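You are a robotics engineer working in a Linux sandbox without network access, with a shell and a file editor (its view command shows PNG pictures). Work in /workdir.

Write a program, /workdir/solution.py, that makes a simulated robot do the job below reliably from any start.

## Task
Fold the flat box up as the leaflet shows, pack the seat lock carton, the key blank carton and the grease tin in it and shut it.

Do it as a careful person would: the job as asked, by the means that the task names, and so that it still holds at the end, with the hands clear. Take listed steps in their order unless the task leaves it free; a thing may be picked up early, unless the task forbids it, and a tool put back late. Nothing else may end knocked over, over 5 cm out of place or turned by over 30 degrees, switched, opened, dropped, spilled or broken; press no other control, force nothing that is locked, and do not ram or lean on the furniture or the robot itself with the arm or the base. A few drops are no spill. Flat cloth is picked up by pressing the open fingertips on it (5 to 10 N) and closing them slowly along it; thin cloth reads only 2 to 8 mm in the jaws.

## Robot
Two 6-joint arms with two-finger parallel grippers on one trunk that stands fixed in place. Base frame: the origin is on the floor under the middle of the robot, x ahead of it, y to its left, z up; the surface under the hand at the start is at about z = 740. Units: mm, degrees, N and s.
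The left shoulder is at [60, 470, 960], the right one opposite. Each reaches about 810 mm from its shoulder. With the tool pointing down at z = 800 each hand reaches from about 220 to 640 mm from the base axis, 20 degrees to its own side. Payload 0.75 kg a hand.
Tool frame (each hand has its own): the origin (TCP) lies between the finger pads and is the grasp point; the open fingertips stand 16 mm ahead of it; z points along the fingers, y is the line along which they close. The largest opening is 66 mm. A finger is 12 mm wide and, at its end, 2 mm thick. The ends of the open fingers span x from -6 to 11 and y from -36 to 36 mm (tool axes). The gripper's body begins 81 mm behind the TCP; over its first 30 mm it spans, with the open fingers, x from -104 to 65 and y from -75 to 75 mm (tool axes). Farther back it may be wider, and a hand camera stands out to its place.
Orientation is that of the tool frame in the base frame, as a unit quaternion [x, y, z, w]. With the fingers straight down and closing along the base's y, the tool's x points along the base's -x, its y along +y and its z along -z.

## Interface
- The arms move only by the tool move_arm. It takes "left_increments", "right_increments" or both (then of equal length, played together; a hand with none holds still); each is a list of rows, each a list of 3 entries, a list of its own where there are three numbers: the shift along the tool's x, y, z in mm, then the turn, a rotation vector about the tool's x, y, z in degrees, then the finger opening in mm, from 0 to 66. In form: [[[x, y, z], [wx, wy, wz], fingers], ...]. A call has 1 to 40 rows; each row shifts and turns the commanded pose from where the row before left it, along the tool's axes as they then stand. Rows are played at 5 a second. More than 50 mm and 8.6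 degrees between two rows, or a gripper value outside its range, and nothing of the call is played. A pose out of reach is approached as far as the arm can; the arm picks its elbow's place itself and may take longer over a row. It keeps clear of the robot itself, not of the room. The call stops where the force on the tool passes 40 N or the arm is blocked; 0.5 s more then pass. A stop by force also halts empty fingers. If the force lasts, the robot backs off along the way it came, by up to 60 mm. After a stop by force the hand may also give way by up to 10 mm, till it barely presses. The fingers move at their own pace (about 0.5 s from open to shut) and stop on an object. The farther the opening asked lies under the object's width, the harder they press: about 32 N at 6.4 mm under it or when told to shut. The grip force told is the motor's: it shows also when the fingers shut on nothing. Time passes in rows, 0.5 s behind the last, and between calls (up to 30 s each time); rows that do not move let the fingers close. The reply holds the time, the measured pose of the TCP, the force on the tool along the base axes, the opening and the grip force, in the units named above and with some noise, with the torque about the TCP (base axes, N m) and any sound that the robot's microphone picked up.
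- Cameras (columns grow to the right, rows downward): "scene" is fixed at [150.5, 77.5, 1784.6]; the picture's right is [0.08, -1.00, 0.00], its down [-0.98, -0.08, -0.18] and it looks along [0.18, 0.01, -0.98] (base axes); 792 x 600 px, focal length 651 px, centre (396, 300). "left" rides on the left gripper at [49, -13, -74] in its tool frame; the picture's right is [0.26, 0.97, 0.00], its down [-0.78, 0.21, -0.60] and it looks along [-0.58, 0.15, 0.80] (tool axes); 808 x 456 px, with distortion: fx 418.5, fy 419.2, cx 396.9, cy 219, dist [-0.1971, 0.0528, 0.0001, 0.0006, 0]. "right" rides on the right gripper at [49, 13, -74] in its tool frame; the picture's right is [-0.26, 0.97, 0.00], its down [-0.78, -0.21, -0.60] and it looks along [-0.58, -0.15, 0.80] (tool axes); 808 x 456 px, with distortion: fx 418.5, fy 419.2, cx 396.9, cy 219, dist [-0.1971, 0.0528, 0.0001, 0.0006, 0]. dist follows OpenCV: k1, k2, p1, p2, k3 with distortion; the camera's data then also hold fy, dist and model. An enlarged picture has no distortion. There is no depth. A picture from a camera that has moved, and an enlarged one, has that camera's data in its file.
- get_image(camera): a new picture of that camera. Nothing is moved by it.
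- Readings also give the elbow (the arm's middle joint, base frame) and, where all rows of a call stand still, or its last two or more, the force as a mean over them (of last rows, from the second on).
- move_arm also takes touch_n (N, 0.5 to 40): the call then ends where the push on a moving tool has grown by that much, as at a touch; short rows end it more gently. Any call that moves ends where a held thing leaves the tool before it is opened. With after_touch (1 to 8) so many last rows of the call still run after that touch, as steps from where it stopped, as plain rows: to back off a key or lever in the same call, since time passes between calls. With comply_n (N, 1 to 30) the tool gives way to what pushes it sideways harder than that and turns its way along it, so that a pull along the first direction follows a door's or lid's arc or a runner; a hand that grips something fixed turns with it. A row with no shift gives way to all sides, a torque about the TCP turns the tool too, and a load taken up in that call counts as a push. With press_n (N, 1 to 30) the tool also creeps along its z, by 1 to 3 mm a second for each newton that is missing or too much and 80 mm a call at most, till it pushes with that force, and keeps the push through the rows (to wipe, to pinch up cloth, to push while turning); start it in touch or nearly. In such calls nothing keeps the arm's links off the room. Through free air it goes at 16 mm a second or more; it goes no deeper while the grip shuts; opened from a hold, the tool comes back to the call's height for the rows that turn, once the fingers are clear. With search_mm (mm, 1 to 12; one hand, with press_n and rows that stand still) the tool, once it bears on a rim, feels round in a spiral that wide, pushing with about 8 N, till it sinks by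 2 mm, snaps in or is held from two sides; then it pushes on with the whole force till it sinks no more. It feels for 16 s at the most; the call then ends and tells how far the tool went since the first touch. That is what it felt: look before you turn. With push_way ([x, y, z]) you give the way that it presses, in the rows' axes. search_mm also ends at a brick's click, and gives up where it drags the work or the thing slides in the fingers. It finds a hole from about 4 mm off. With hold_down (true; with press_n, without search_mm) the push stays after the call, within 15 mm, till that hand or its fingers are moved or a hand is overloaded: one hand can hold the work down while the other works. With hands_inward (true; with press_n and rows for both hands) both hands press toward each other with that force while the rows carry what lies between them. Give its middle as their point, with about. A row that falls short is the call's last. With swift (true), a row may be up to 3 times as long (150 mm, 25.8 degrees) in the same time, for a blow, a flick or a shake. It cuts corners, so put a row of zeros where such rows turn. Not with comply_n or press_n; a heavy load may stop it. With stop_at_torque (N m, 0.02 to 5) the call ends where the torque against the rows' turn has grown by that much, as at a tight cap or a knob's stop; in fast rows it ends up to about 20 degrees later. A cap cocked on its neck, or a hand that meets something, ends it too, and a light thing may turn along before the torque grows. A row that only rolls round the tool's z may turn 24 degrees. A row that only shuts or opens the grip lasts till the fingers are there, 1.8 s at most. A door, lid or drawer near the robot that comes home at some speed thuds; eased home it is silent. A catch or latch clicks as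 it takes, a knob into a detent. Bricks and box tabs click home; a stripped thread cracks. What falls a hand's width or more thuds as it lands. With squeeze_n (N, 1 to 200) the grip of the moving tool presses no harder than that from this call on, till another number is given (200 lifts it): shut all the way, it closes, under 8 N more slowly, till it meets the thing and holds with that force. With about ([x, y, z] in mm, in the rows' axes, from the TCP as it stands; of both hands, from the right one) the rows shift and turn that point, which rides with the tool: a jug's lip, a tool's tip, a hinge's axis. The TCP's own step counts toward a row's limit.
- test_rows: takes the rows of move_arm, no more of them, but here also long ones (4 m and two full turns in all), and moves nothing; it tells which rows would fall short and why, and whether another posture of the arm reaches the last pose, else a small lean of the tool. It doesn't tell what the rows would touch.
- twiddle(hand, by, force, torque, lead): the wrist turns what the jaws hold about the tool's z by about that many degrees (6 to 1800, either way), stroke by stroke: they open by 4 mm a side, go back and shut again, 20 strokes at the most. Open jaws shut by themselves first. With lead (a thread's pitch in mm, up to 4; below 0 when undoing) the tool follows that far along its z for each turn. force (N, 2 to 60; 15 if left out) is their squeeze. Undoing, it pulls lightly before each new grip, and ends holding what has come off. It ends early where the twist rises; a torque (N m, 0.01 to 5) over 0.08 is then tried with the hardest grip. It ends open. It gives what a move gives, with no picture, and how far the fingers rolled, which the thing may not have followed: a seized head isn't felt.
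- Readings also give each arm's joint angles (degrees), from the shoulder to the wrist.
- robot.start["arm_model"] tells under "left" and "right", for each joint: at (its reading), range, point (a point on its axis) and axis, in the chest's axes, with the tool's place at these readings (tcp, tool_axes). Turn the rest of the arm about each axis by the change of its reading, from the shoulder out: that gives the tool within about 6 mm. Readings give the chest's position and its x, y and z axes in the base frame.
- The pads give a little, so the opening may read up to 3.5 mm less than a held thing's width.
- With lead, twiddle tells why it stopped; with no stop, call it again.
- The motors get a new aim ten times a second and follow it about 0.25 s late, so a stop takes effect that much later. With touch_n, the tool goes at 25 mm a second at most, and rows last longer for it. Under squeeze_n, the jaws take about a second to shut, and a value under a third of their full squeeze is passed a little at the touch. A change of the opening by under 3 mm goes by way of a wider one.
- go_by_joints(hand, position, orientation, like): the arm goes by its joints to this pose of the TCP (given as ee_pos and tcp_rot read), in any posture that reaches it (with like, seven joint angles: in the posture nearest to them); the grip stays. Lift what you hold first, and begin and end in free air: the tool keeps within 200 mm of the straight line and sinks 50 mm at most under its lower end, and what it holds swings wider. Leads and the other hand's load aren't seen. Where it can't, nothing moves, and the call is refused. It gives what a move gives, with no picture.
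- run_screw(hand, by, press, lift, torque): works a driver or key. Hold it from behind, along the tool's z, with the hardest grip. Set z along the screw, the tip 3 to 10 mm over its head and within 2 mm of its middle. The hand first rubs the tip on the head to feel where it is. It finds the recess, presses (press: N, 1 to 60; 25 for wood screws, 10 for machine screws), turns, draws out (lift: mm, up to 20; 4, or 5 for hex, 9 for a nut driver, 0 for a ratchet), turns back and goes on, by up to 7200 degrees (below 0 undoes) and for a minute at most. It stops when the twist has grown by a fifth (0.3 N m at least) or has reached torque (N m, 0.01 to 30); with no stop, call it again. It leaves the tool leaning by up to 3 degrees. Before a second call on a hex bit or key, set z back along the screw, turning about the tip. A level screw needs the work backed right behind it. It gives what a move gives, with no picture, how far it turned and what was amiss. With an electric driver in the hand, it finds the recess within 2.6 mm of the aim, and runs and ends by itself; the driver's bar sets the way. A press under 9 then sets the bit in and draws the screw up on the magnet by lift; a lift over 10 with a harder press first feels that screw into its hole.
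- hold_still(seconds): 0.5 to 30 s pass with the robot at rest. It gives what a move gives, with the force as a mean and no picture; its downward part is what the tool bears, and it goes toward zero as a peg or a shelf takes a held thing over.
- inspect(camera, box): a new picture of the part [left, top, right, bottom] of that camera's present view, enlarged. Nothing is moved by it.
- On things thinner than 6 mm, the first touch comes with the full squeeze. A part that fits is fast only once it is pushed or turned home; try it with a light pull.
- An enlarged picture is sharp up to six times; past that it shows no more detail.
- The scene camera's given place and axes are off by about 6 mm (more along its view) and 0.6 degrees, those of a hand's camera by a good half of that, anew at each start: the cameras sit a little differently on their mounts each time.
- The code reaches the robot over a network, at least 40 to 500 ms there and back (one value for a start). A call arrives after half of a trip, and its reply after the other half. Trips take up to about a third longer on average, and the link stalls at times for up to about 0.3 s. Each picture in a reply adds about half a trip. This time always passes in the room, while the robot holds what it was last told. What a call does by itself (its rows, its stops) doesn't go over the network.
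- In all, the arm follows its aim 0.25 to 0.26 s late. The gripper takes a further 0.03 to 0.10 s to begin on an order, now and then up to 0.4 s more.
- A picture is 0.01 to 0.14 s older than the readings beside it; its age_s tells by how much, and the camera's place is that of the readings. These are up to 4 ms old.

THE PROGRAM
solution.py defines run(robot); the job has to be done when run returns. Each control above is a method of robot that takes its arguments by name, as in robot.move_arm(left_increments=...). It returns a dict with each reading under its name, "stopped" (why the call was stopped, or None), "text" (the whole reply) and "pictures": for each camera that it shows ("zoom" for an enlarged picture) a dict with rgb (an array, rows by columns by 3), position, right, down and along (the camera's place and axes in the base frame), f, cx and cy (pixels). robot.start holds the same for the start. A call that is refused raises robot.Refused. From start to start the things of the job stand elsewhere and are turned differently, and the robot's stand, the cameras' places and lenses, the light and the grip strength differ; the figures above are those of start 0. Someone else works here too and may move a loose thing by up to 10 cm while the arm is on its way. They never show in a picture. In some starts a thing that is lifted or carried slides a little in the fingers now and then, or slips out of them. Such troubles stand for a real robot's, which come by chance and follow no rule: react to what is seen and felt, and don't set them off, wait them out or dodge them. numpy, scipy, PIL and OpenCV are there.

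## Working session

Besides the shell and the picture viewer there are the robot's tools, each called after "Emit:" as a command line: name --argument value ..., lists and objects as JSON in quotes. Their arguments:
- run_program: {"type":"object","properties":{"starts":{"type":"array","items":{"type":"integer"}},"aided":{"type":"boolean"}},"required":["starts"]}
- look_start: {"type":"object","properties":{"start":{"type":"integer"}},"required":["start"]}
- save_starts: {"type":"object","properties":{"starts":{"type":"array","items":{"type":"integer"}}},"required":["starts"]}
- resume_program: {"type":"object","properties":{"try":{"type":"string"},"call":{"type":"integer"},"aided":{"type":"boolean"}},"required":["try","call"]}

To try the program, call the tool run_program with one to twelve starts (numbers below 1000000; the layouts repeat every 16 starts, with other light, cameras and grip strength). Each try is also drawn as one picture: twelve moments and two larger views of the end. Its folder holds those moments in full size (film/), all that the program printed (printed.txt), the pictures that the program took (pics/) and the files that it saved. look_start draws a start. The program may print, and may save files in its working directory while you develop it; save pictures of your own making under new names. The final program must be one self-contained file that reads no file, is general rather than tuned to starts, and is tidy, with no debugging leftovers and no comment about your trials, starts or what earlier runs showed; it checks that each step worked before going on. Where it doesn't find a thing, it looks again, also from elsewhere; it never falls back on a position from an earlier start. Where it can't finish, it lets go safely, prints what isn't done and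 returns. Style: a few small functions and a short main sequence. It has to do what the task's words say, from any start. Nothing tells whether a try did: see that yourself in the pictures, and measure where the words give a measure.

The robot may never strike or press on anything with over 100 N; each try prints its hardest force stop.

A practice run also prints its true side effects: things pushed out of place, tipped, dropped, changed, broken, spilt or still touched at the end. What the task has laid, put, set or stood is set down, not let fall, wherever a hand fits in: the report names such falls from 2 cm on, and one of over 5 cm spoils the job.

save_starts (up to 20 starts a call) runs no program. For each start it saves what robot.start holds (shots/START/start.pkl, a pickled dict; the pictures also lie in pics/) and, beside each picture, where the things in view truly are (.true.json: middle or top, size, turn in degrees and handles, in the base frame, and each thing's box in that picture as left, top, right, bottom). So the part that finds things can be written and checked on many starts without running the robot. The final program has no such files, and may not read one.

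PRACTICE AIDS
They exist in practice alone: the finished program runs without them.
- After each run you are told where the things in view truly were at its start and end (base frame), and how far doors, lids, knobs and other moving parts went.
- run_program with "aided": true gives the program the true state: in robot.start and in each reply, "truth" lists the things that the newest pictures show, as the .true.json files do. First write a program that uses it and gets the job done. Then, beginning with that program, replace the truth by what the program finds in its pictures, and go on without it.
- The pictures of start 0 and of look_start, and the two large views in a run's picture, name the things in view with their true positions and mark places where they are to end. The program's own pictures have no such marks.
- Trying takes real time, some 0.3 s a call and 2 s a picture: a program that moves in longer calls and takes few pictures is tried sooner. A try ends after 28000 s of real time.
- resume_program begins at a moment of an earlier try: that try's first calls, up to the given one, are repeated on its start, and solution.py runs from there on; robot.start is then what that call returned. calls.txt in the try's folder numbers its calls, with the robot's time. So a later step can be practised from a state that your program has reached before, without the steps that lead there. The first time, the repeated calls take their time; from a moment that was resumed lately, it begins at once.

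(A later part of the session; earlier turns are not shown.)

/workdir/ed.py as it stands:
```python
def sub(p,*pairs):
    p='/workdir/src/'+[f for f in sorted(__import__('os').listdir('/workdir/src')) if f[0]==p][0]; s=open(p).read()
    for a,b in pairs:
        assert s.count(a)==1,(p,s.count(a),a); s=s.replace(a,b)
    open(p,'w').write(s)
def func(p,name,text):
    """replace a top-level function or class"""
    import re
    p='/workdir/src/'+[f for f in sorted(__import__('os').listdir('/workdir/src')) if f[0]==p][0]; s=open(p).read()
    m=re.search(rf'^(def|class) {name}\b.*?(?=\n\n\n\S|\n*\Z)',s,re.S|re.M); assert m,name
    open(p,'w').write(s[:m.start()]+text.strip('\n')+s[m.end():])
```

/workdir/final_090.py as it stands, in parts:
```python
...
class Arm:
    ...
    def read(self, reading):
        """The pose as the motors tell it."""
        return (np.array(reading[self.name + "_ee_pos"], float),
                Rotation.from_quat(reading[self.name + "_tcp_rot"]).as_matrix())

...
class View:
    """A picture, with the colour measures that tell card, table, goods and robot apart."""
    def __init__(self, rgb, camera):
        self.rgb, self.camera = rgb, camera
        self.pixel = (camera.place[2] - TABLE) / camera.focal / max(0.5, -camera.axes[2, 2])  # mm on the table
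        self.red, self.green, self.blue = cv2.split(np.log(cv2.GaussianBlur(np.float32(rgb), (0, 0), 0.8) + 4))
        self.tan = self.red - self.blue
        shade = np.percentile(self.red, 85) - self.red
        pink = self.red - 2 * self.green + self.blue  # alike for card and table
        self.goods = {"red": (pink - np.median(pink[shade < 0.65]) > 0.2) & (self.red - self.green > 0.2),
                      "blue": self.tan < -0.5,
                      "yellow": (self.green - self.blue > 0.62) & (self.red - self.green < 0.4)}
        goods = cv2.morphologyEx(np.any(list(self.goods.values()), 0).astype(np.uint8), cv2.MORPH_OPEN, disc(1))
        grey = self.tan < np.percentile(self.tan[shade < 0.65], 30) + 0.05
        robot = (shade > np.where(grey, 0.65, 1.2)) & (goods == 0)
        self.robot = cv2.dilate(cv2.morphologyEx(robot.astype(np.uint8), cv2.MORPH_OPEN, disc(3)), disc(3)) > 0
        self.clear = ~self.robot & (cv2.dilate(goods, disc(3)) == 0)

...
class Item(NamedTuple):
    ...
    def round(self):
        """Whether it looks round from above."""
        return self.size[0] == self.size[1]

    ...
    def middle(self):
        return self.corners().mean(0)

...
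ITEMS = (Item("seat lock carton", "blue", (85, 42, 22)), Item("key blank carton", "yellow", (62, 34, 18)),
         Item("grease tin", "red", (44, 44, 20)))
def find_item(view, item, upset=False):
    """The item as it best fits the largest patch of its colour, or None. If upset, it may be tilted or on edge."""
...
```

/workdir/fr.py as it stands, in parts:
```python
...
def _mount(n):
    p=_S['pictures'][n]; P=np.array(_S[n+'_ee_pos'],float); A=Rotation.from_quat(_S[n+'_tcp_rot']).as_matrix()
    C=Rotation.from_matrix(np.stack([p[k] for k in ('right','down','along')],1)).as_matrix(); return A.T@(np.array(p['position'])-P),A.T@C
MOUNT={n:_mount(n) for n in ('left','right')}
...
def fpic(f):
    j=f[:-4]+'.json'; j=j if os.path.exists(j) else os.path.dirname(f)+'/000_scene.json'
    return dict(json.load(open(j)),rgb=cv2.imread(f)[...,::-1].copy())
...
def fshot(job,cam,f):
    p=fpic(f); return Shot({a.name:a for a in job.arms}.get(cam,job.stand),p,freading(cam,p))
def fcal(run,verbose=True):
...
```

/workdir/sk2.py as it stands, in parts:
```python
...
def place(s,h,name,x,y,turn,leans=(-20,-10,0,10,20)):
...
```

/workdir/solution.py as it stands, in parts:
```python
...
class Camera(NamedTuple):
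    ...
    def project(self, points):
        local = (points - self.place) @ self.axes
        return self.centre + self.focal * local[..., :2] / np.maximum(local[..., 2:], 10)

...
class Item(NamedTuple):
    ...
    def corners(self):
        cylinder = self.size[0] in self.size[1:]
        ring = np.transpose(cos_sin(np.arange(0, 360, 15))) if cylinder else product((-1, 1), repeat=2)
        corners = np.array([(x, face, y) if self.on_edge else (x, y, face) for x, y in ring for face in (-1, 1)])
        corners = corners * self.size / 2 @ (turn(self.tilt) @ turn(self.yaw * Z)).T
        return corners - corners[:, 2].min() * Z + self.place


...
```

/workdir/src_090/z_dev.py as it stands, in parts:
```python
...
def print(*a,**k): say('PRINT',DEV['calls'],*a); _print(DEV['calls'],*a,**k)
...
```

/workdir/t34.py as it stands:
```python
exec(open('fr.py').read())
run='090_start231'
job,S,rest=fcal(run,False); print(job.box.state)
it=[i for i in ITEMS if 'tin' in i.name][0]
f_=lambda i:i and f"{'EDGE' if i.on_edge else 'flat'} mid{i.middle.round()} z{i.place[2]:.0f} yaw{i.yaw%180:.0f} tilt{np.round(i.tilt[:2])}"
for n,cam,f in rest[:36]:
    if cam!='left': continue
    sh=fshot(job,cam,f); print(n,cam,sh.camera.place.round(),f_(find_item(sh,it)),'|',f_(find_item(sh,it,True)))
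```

```bash
cd /workdir && cat > e.py <<'E'
from ed import *
sub('b',('''        self.red, self.green, self.blue = cv2.split(np.log(cv2.GaussianBlur(np.float32(rgb), (0, 0), 0.8) + 4))
''','''        smooth = cv2.GaussianBlur(np.float32(rgb), (0, 0), 0.8)
        self.red, self.green, self.blue = cv2.split(np.log(smooth + 4))
'''),('''        self.goods = {"red": (pink - np.median(pink[shade < 0.65]) > 0.2) & (self.red - self.green > 0.2),
                      "blue": self.tan < -0.5,
                      "yellow": (self.green - self.blue > 0.62) & (self.red - self.green < 0.4)}
''','''        vivid = np.ptp(smooth, axis=-1) > 10  # on black, the camera's grain alone makes any hue
        self.goods = {"red": vivid & (pink - np.median(pink[shade < 0.65]) > 0.2) & (self.red - self.green > 0.2),
                      "blue": vivid & (self.tan < -0.5),
                      "yellow": vivid & (self.green - self.blue > 0.62) & (self.red - self.green < 0.4)}
'''))
E
PYTHONPATH=. python3 e.py && ./build final out=final_091.py && diff final_090.py final_091.py; head -5 dv.py; python3 t34.py
cat > t37.py <<'E'
exec(open('fr.py').read())
import final_090 as old
n_same=n_none=0; worst=0
for run in sys.argv[1:]:
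    job,S,rest=fcal(run,False)
    pick=rest[:24:2]+rest[-44::2]
    for n,cam,f in pick:
        sh=fshot(job,cam,f); ov=old.View(sh.rgb,sh.camera)
        for it in ITEMS:
            a=find_item(sh,it)
            b=a if (ov.goods[it.colour]==sh.goods[it.colour]).all() else find_item(ov,it)
            if a is None and b is None: n_none+=1
            elif a is not None and b is not None and np.linalg.norm(a.middle-b.middle)<1: n_same+=1
            else: print(run,n,cam,it.name,'new',a and a.middle.round(),'old',b and b.middle.round())
        worst=max(worst,(ov.clear!=sh.clear).mean())
    print(run,'same',n_same,'none',n_none,'clear diff',round(worst,3),flush=True); worst=0
E
(python3 t37.py 090_start{224,225,226,227,228,229} > o1.txt 2>&1 & python3 t37.py 090_start{230,231,232,233,234,235} > o2.txt 2>&1; wait); cat o1.txt o2.txt
```

```text
447c447,448
<         self.red, self.green, self.blue = cv2.split(np.log(cv2.GaussianBlur(np.float32(rgb), (0, 0), 0.8) + 4))
---
>         smooth = cv2.GaussianBlur(np.float32(rgb), (0, 0), 0.8)
>         self.red, self.green, self.blue = cv2.split(np.log(smooth + 4))
451,453c452,455
<         self.goods = {"red": (pink - np.median(pink[shade < 0.65]) > 0.2) & (self.red - self.green > 0.2),
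<                       "blue": self.tan < -0.5,
<                       "yellow": (self.green - self.blue > 0.62) & (self.red - self.green < 0.4)}
---
>         vivid = np.ptp(smooth, axis=-1) > 10  # on black, the camera's grain alone makes any hue
>         self.goods = {"red": vivid & (pink - np.median(pink[shade < 0.65]) > 0.2) & (self.red - self.green > 0.2),
>                       "blue": vivid & (self.tan < -0.5),
>                       "yellow": vivid & (self.green - self.blue > 0.62) & (self.red - self.green < 0.4)}
# offline helpers: load the program and a run's logged pictures
import glob,pickle,json,os,sys,time
for f in sorted(glob.glob('/workdir/src/[a-y]_*.py')): exec(compile(open(f).read(),f,'exec'))
RESUME=None;OPTIONS={};CHECK=False;OFFLINE=True
exec(open('/workdir/col.py').read().split('def panel_frames')[0])
{'x': np.float64(396.4388089356948), 'y': np.float64(-153.27152593856943), 'yaw': np.float64(-2.2964728116212516)}
79 left [234. 183. 917.] flat mid[318. 196. 750.] z740 yaw72 tilt[0 0] | flat mid[318. 196. 750.] z740 yaw72 tilt[0 0]
85 left [ 288.  364. 1002.] flat mid[317. 195. 750.] z740 yaw17 tilt[0 0] | flat mid[317. 195. 750.] z740 yaw17 tilt[0 0]
97 left [233. 184. 918.] flat mid[317. 196. 750.] z740 yaw71 tilt[0 0] | flat mid[317. 196. 750.] z740 yaw71 tilt[0 0]
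105 left [510.  29. 945.] None | None
110 left [ 287.  363. 1003.] flat mid[317. 195. 750.] z740 yaw110 tilt[0 0] | flat mid[317. 195. 750.] z740 yaw110 tilt[0 0]
122 left [233. 184. 916.] flat mid[317. 196. 750.] z740 yaw75 tilt[0 0] | flat mid[317. 196. 750.] z740 yaw75 tilt[0 0]
128 left [ 288.  365. 1003.] flat mid[317. 195. 750.] z740 yaw35 tilt[0 0] | flat mid[317. 195. 750.] z740 yaw35 tilt[0 0]
140 left [234. 183. 916.] flat mid[317. 196. 750.] z740 yaw125 tilt[0 0] | flat mid[317. 196. 750.] z740 yaw125 tilt[0 0]
148 left [440. 111. 907.] None | None
154 left [ 287.  362. 1001.] flat mid[316. 195. 750.] z740 yaw14 tilt[0 0] | flat mid[316. 195. 750.] z740 yaw14 tilt[0 0]
165 left [234. 183. 917.] flat mid[317. 196. 750.] z740 yaw126 tilt[0 0] | flat mid[317. 196. 750.] z740 yaw126 tilt[0 0]
173 left [523.  51. 938.] None | None
179 left [ 288.  362. 1002.] flat mid[316. 195. 750.] z740 yaw119 tilt[0 0] | flat mid[316. 195. 750.] z740 yaw119 tilt[0 0]
090_start224 same 56 none 46 clear diff 0.0
090_start225 same 117 none 87 clear diff 0.0
090_start226 same 167 none 139 clear diff 0.0
090_start227 same 229 none 179 clear diff 0.0
090_start228 579 left grease tin new None old [361.  11. 751.]
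090_start228 same 291 none 218 clear diff 0.0
090_start229 same 346 none 265 clear diff 0.0
090_start230 same 52 none 50 clear diff 0.0
090_start231 79 left grease tin new [318. 196. 750.] old None
090_start231 97 left grease tin new [317. 196. 750.] old None
090_start231 122 left grease tin new [317. 196. 750.] old None
090_start231 128 left grease tin new [317. 195. 750.] old None
090_start231 140 left grease tin new [317. 196. 750.] old None
090_start231 same 102 none 97 clear diff 0.0
090_start232 same 162 none 139 clear diff 0.0
090_start233 same 216 none 187 clear diff 0.0
090_start234 same 279 none 226 clear diff 0.0
090_start235 same 340 none 267 clear diff 0.0
```

```bash
cd /workdir && cat > t38.py <<'E'
exec(open('fr.py').read())
# the view at each grasp (hand camera low) and the view before it
rows=[]
for run,name in (('090_start225','grease'),('090_start229','seat'),('090_start230','seat')):
    job,S,rest=fcal(run,False); it=[i for i in ITEMS if i.name.startswith(name)][0]
    hand=[(n,c,f) for n,c,f in rest if c in('left','right')]
    low=[k for k,(n,c,f) in enumerate(hand) if fpic(f)['position'][2]<880]
    for k in low:
        n,c,f=hand[k]; sh=fshot(job,c,f); pn,pc,pf=hand[k-1]; ps=fshot(job,pc,pf); seen=find_item(ps,it,True)
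        if seen is None or np.linalg.norm(seen.middle[:2]-sh.camera.place[:2])>110: continue
        now=find_item(sh,it)
        print(run,n,c,'planned',seen.middle.round(),round(seen.yaw%180),'at grasp',now and now.middle.round())
        im=sh.rgb.copy(); cv2.polylines(im,[cv2.convexHull(np.int32(sh.camera.project(seen.corners())))],True,(0,255,0),2)
        cv2.putText(im,f'{run[-3:]} {n}',(10,40),0,1.3,(255,255,0),3); rows.append(cv2.resize(im,(404,228)))
job,S,rest=fcal('090_start228',False)
n,c,f=[r for r in rest if r[0]==579][0]; im=fshot(job,c,f).rgb.copy(); cv2.putText(im,'228 579',(10,40),0,1.3,(255,255,0),3); rows.append(cv2.resize(im,(404,228)))
while len(rows)%3: rows.append(rows[0]*0)
cv2.imwrite('pics/t38.png',np.vstack([np.hstack(rows[i:i+3]) for i in range(0,len(rows),3)])[...,::-1])
E
python3 t38.py; for s in 231 234 235; do grep -n -i -E "stop|force" runs/090_start$s/calls.txt | cut -c1-150 | head -8; done; grep -n "def lock_front" -A48 solution.py; grep -n "Folding the front" -B3 -A3 solution.py
```

```text
090_start225 95 left planned [560. 275. 750.] 75 at grasp None
090_start225 568 left planned [515. 328. 750.] 18 at grasp None
090_start229 511 right planned [ 519. -252.  749.] 4 at grasp [ 518. -250.  748.]
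090_start230 76 right planned [ 365. -202.  748.] 169 at grasp [ 366. -204.  750.]
090_start230 512 right planned [ 442. -278.  749.] 180 at grasp [ 440. -277.  747.]
1481:def lock_front(job, name):
1482-    """Rolls the hook over the front ears and pinches the double wall till its tabs click into the base."""
1483-    def pinch(point, lean):
1484-        """The opening at which the outer finger just touches the top of the upright front wall."""
1485-        corner = across(lean).T @ (np.array([0, -70.5, 48.5]) - point)
1486-        return 0.096 * min(0, corner[2]) - corner[1]
1487-
1488-    def roll(front, curl, radius, lean, gap, force):
1489-        top = min(0.8 * curl, 90)
1490-        point, inward = on_panel(FRONT, (front, top, curl - top), radius)
1491-        wall, normal = on_panel(FRONT, [front], 0)
1492-        width = max((point - wall) @ normal / cos_sin(front + lean - 90)[0], pinch(point, lean) if lean < 5 else 0)
1493-        return tip(point, across(lean), min(width + gap, 52), 1, force * inward)
1494-
1495-    def lift(front, lean, width):
1496-        point, inward = on_panel(FRONT, [front], 40)
1497-        return tip(point, across(lean), width, -1, (front - 30) / 20 * inward)
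1498-
1499-    def press(y, z, lean, gap, force):
1500-        return tip((0, y, z), across(lean), pinch((0, y, z), lean) + gap, 1, -force * Z)
1501-
1502-    if job.box["front"] < 35:
1503-        raise_front(job, name)
1504-        job.release()
1505-        job.look({"front": 47})
1506-    hold_sides_upright(job)
1507-    if job.box["top"] + job.box["inner"] < 90:
1508-        job.reach(FRONT, tip((0, -130, 68), across(25), 52, 1))
1509-        ways = [tip((0, -115, 69), across(25), 52, 1)] + [roll(*row) for row in (
1510-            (42, 55, 31, 25, 30, 0), (49, 62, 31, 25, 20, 1), (56, 68, 31, 25, 15, 1.5), (63, 74, 32, 25, 10, 2),
1511-            (70, 79, 32, 24, 6, 2.5), (76, 84, 33, 20, 4, 3), (82, 92, 33, 14, 3, 3))]
1512-    else:  # a hook that has sprung open again is too low to push on, so the outer finger lifts the wall itself
1513-        job.reach(FRONT, lift(47, 45, 62).moved(-35 * Y))
1514-        ways = [lift(47, 45, 62).moved(-15 * Y)] + [lift(*row) for row in (
1515-            (47, 45, 60), (55, 45, 56), (63, 40, 52), (71, 31, 48), (79, 19, 46), (86, 10, 44))]
1516-    job.box = job.box.changed({"top": 50, "inner": 52})
1517-    job.work(FRONT, ways + [roll(88, 100, 33, 8, 2, 3)])
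1518-    for ways in ([roll(90, 112, 33, 3, 0, 3), roll(90, 125, 33, -2, -1, 3)],
1519-                 [press(-39, 26, -4, -1, 5), press(-43, 22, -6, -1, 7), press(-46, 18, -6, -1, 8)],
1520-                 [press(-46, 12, -6, -1, 10), press(-46, 7, -6, -1, 12), press(-46, CARD, -6, -1, 12)],
1521-                 [press(-49, CARD, -6, -1, 6), press(-52, CARD, -6, -1, 4)],
1522-                 [press(-55, CARD, -6, -2, 4), press(-58, CARD, -6, -3, 4)],
1523-                 [press(-63, CARD, -6, -4, 4)] * 2, [press(-60, CARD, -6, 0, 4)] * 2):
1524-        job.play({job.arm(FRONT): [job.box.world(way) for way in ways]})
1525-    stroke_wall(job)
1526-
1527-
1528-def seat_tabs(job, name):
1529-    job.reach(FRONT, astride(0, 32))
```

View /workdir/pics/t38.png

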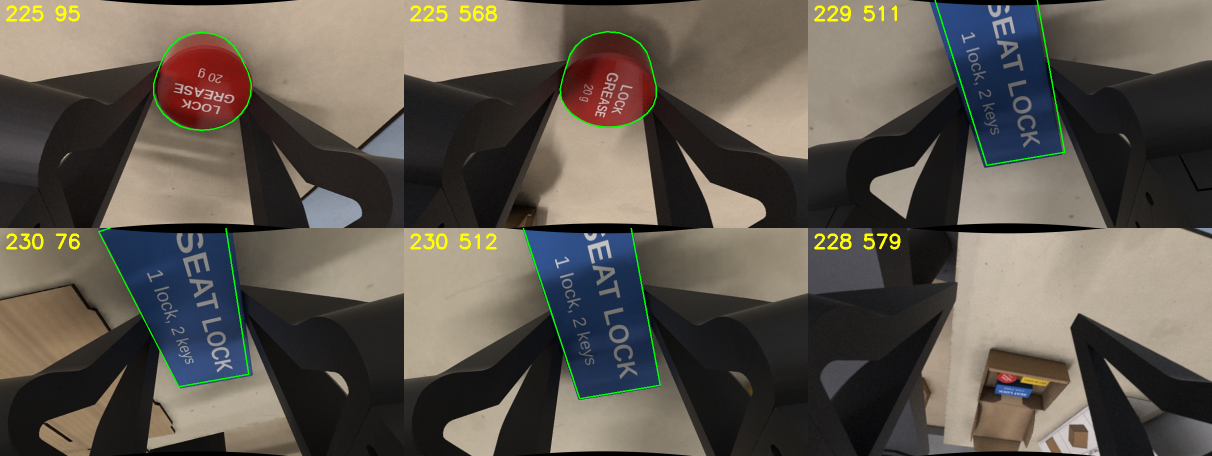

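```bash
cd /workdir && sed -n '/^def attempt/,/^def pack/p' final_091.py | head -150; grep -n "def curl_front" -A32 final_091.py
```

```text
def attempt(job, step, slack):
    """Carries out an action with the box in its place, and looks at what has come of it."""
    try:
        bring(job, step.y, slack)
        step.action(job, step.panel)
        job.release()
    except Setback as setback:
        print(f"Folding the {step.panel}: {setback}")
        job.withdraw()
    job.look(step.expected)


def fold(job, step):
    """Repeats an action till the pictures show its panel folded far enough."""
    for share in (1, 0.7, 0.7, 0.7, 0.7):
        if job.box[step.panel] < step.least:
            attempt(job, step, share * SLACK)
    if job.box[step.panel] < step.least:
        raise Unfinished(f"the {step.panel} does not stay folded")


def lock(job):
    """Works on the front wall till both its tabs have clicked home. They then hold it and the sides square."""
    for _ in range(10):
        if job.clicks < 2 and job.box["front"] < LOCKING.least:
            attempt(job, LOCKING, SLACK)
        elif job.clicks < 2:
            attempt(job, SEATING, 3 * SLACK)
    if job.clicks < 2:
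        raise Unfinished("the tabs do not click into their slots")
    job.locked = set(WALLS)
    job.box = job.box.changed(dict.fromkeys(WALLS, 90.0))
    attempt(job, LEVELLING, 3 * SLACK)
    job.box = job.box.changed({ear: min(job.box[ear], 75.0) for ear in BACK_EARS})  # they were leant on: fold again


def packed_place(job, item):
1364:def curl_front(job, name):
1365-    """Curls the wall top and the inner wall up into a hook."""
1366-    curl(job, FRONT, round_side(-1, LID, 30, 10), 36, 116, 51, 45, 119)
1367-
1368-
1369-def curl_flap(job, name):
1370-    """Creases the flap only so far that its spring will hold the shut lid down."""
1371-    curl(job, LID, tip((-77, 186, 24), along(FRONT, 30), 50), 30, 244, 38.6, 40, 103)
1372-
1373-
1374-def turn_ear(job, name):
1375-    """Sweeps an ear inward with the shut fingers. They push low down, so that the ear's side does not give way."""
1376-    out, end = SIDES[name.split()[0]] * X, FRONT if "front" in name else LID
1377-    lean, limit = (22, 174) if job.locked else (25, 166 if end == LID else 140)
1378-
1379-    def sweep(angle, force, gap=0):
1380-        side = 90 if job.locked else np.interp(angle, (-20, 0, 40, 90, 140, 166), (70, 72, 82, 76, 69, 63))
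1381-        radius = 19 if job.locked else np.interp(angle, (60, 140), (19, 13))
1382-        shy = np.interp(angle, (0, 50), (9, 0)) * ("near" in name)  # of the robot's own platform
1383-        axes, (cos, sin), inward = turn(shy * Y) @ along(end, lean), cos_sin(angle), raised(out, side + 90)
1384-        onward, outside = cos * end * Y + sin * inward, sin * end * Y - cos * inward
1385-        fingers = np.array([(x, y * (1.5 + .456 * back), -back) for back in (0, 48 - radius)
1386-                            for x in (-5 - .4 * back, 5 + .18 * back) for y in (1, -1)]) @ axes.T
1387-        point = (81.5 * out + 65.7 * end * Y + CARD / 2 * Z + radius * raised(out, side)
1388-                 + np.interp(angle, (0, 90, 170), (36, 41, 45)) * onward)
1389-        point = point + (CARD / 2 + gap - (fingers @ outside).min()) * outside
1390-        return tip(point, axes, force=-force * outside, toward=ZERO)
1391-
1392-    if job.locked:
1393-        hold_wall_top(job, 33)
1394-    else:
1395-        hold_down(job, -end, 0, -38 * end, 35)
1396-    begin = job.box[name] - 10
```

```bash
cd /workdir && for s in 224 226 234 235; do echo "== $s"; awk '{d=$2-p; p=$2; if($4=="move_arm") printf "%.0f ", d; else printf "%s%s(%s@%.0f)%s", "[", substr($4,1,1), $1, $2, "] "}' runs/090_start$s/calls.txt | sed 's/\[g([0-9@]*)\] /g /g' | fold -w 4000 | cut -c500-1900; echo; done
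```

```text
== 224
1 1 1 5 [i(187@332)] g g 5 2 1 [i(193@340)] g 3 2 4 2 1 1 1 5 [i(203@360)] g g 5 2 3 2 4 1 2 1 2 1 4 2 2 2 2 2 1 1 5 [i(225@404)] g g 5 2 1 [i(231@412)] g 4 2 1 2 2 2 1 2 4 [i(242@433)] g g 3 g 3 [i(248@440)] g g 3 2 4 1 1 1 4 [i(258@457)] g g 4 2 1 1 1 2 2 [i(268@470)] g 5 2 2 1 1 1 2 1 2 1 1 2 1 1 1 1 1 4 g g [i(290@503)] g g 4 2 2 [i(296@510)] g 2 2 3 [i(301@517)] g g 3 2 2 [i(307@524)] g 3 2 3 2 1 1 1 3 [i(317@541)] g g 3 2 2 [i(323@548)] g 3 2 3 2 1 1 1 3 [i(333@564)] g g 3 g 3 [i(339@571)] g g 4 2 3 3 1 1 3 [i(349@587)] g g 4 2 1 [i(355@596)] g 3 2 2 2 2 2 2 3 2 1 1 1 5 [i(370@625)] g g 4 2 1 [i(376@633)] g 3 2 2 2 2 2 2 3 2 1 1 2 5 [i(391@661)] g g 5 2 3 2 4 2 2 1 1 1 4 2 1 2 2 2 1 2 5 [i(413@705)] g g 3 g 3 [i(419@712)] g g 3 2 4 2 1 1 3 [i(429@729)] g g 5 2 1 [i(435@738)] g 4 2 1 1 3 2 1 1 1 2 4 [i(448@760)] g g 4 g 3 [i(454@768)] g g 3 4 2 g 2 1 2 g 4 2 1 1 1 5 4 g 4 g 3 [i(476@808)] g g 3 4 2 g 2 1 2 g 4 2 1 1 1 5 4 g 4 g 3 [i(498@849)] g g 3 4 2 g 2 1 2 g 2 2 1 1 1 5 4 g 4 g 3 [i(520@887)] g g 4 2 2 g 2 1 2 g 5 2 1 2 1 6 4 g 4 g 3 [i(542@929)] g g [i(545@930)] g g 4 2 4 2 1 1 3 [i(555@948)] g g 3 2 1 [i(561@954)] g 3 2 4 1 4 1 1 1 2 1 1 2 1 1 2 2 1 1 5 [i(582@991)] g g 3 

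== 226
2 5 [i(185@328)] g g 5 2 2 [i(191@337)] g 3 2 3 2 1 1 2 5 [i(201@356)] g g 5 2 3 2 4 1 1 2 1 1 4 2 2 2 2 2 1 1 5 [i(223@400)] g g 5 2 1 [i(229@409)] g 4 2 1 2 2 2 1 1 4 [i(240@430)] g g 4 2 1 1 1 2 2 [i(250@443)] g 4 2 3 1 2 2 1 1 2 1 5 6 1 1 1 1 1 4 [i(270@484)] g g 4 2 2 [i(276@491)] g 2 1 3 [i(281@497)] g g 3 g 3 [i(287@504)] g g 4 2 4 1 1 1 3 [i(297@521)] g g 3 2 2 [i(303@528)] g 3 2 2 2 1 1 1 3 [i(313@544)] g g 3 2 2 [i(319@551)] g 3 2 3 2 1 1 2 3 [i(329@568)] g g 3 g 3 [i(335@575)] g g 4 2 4 3 1 1 3 [i(345@593)] g g 4 2 2 [i(351@601)] g 3 2 2 2 2 2 2 3 2 1 1 1 5 [i(366@630)] g g 5 2 1 [i(372@638)] g 3 2 2 2 2 2 2 3 3 1 1 2 5 [i(387@667)] g g 5 2 4 2 4 2 1 1 1 1 4 2 1 2 2 2 1 1 5 [i(409@712)] g g 4 g 3 [i(415@719)] g g 3 2 4 2 1 1 4 [i(425@737)] g g 5 2 2 [i(431@746)] g 4 2 1 1 3 2 1 1 1 1 4 [i(444@769)] g g 4 g 3 [i(450@776)] g g 3 4 2 g 2 1 2 g 4 2 1 1 2 5 4 g 4 g 3 [i(472@818)] g g 3 4 2 g 2 1 2 g 4 2 1 1 2 5 4 g 4 g 3 [i(494@859)] g g 4 7 2 g 2 1 2 g 5 2 1 1 1 2 g 4 g 3 [i(515@901)] g g [i(518@902)] g g 3 2 4 2 1 1 3 [i(528@920)] g g 3 2 1 [i(534@927)] g 3 2 4 1 4 1 2 1 2 1 1 2 1 1 2 1 2 1 5 [i(555@964)] g g 4 

== 234
1 5 [i(185@308)] g g 5 2 1 [i(191@316)] g 3 2 3 2 1 1 2 5 [i(201@335)] g g 5 2 3 2 3 1 1 1 1 1 4 2 1 2 2 2 1 1 5 [i(223@377)] g g 3 g 3 [i(229@383)] g g 3 2 3 1 2 1 3 [i(239@400)] g g 4 2 1 [i(245@408)] g 4 2 1 2 2 2 1 1 4 [i(256@428)] g g 4 2 1 1 1 2 1 [i(266@440)] g 4 2 2 1 1 1 2 1 1 1 2 2 3 2 1 2 1 g 3 g [i(288@478)] g g 4 2 1 1 1 1 1 [i(298@490)] g 4 2 3 1 1 1 1 1 2 1 1 2 5 6 1 1 1 1 1 4 g g [i(322@533)] g g 4 2 1 [i(328@540)] g 2 1 3 [i(333@546)] g g 3 g 3 [i(339@552)] g g 3 2 3 1 2 1 3 [i(349@568)] g g 3 2 1 [i(355@574)] g 3 2 2 2 1 1 1 3 [i(365@591)] g g 3 2 1 [i(371@597)] g 2 2 3 2 1 1 1 3 [i(381@613)] g g 3 g 3 [i(387@619)] g g 3 2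 3 3 2 1 3 [i(397@636)] g g 4 2 1 [i(403@644)] g 3 2 2 2 2 2 2 3 2 1 1 2 5 [i(418@672)] g g 4 2 1 [i(424@680)] g 3 2 2 2 2 2 2 3 2 1 1 1 5 [i(439@709)] g g 5 2 3 2 3 2 1 1 1 1 4 2 1 2 2 2 1 1 5 [i(461@752)] g g 3 g 3 [i(467@758)] g g 3 2 3 2 1 1 3 [i(477@775)] g g 4 2 1 [i(483@783)] g 4 2 1 1 3 2 1 1 1 1 4 [i(496@805)] g g 3 g 3 [i(502@812)] g g 3 4 2 g 2 1 2 g 4 2 1 1 1 5 4 g 4 g 3 [i(524@852)] g g 3 4 2 g 2 1 1 g 4 2 1 1 1 5 4 g 4 g 3 [i(546@892)] g g 4 7 2 g 2 1 2 g 3 2 1 2 1 8 4 g 3 [i(566@934)] g g [i(569@935)] g g 3 2 3 2 1 1 3 [i(579@952)] g g 3 2 1 [i(585@958)] g 3 2 4 1 4 1 2 1 2 1 1 2 2 2 2 1 1 1 5 [i(606@994)] g g 3 

== 235
 2 5 [i(185@346)] g g 5 2 2 [i(191@355)] g 3 2 4 2 1 1 2 5 [i(201@376)] g g 5 2 3 2 4 2 2 2 1 1 5 2 2 2 2 2 1 2 5 [i(223@422)] g g 5 2 2 [i(229@431)] g 4 2 2 2 2 2 1 2 5 [i(240@454)] g g 4 g 3 [i(246@462)] g g 4 2 4 1 1 1 4 [i(256@480)] g g 4 2 1 2 2 2 2 [i(266@494)] g 5 2 3 1 1 2 1 2 1 1 5 5 1 1 1 2 g 4 g [i(287@537)] g g 4 2 1 2 2 2 1 [i(297@551)] g 5 2 3 1 2 1 2 1 2 1 1 2 5 5 1 2 1 1 2 4 g g [i(321@597)] g g 4 2 2 [i(327@606)] g 2 2 3 [i(332@613)] g g 4 2 2 [i(338@620)] g 3 2 3 2 1 1 2 3 [i(348@638)] g g 4 2 2 [i(354@646)] g 3 2 3 2 1 1 2 3 [i(364@663)] g g 4 g 3 [i(370@671)] g g 4 2 4 3 1 1 3 [i(380@690)] g g 5 2 2 [i(386@699)] g 3 2 2 2 2 2 2 3 2 1 1 2 5 [i(401@729)] g g 5 2 2 [i(407@739)] g 3 3 2 2 2 2 3 3 2 1 1 2 5 [i(422@769)] g g 5 2 4 2 4 2 2 2 1 1 4 2 2 2 2 2 1 2 5 [i(444@816)] g g 4 g 3 [i(450@824)] g g 3 2 4 2 1 1 4 [i(460@842)] g g 5 2 2 [i(466@852)] g 4 2 2 1 3 2 1 1 1 2 4 [i(479@876)] g g 4 g 3 [i(485@884)] g g 4 4 2 g 2 2 2 g 4 2 1 1 2 6 4 g 4 g 3 [i(507@928)] g g 4 6 2 g 2 2 2 g 4 2 1 1 2 5 4 g 4 g 3 [i(529@974)] g g 4 3 2 g 2 2 2 g 5 2 1 1 2 5 4 g 3 [i(549@1012)] g g 4 4 2 g 2 2 1 g 2 2 1 1 2 5 4 g 3 [i(569@1048)] g g [i(572@1049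)] g g 4 2 4 2 1 1 3 [i(582@1068)] g g 3 2 2 [i(588@1076)] g 3 2 4 1 5 1 2 1 2 1 1 2 1 1 2 2 2 1 5 [i(609@1114)] g g 4 
```

```bash
cd /workdir && cp -r src src_091 && ./build final && cmp solution.py final_091.py && python3 -c "import solution" && awk 'length>120' solution.py; grep -n -i -E "open\(|pickle|truth|debug|TODO|start [0-9]" solution.py
```

```text
(no output)
```

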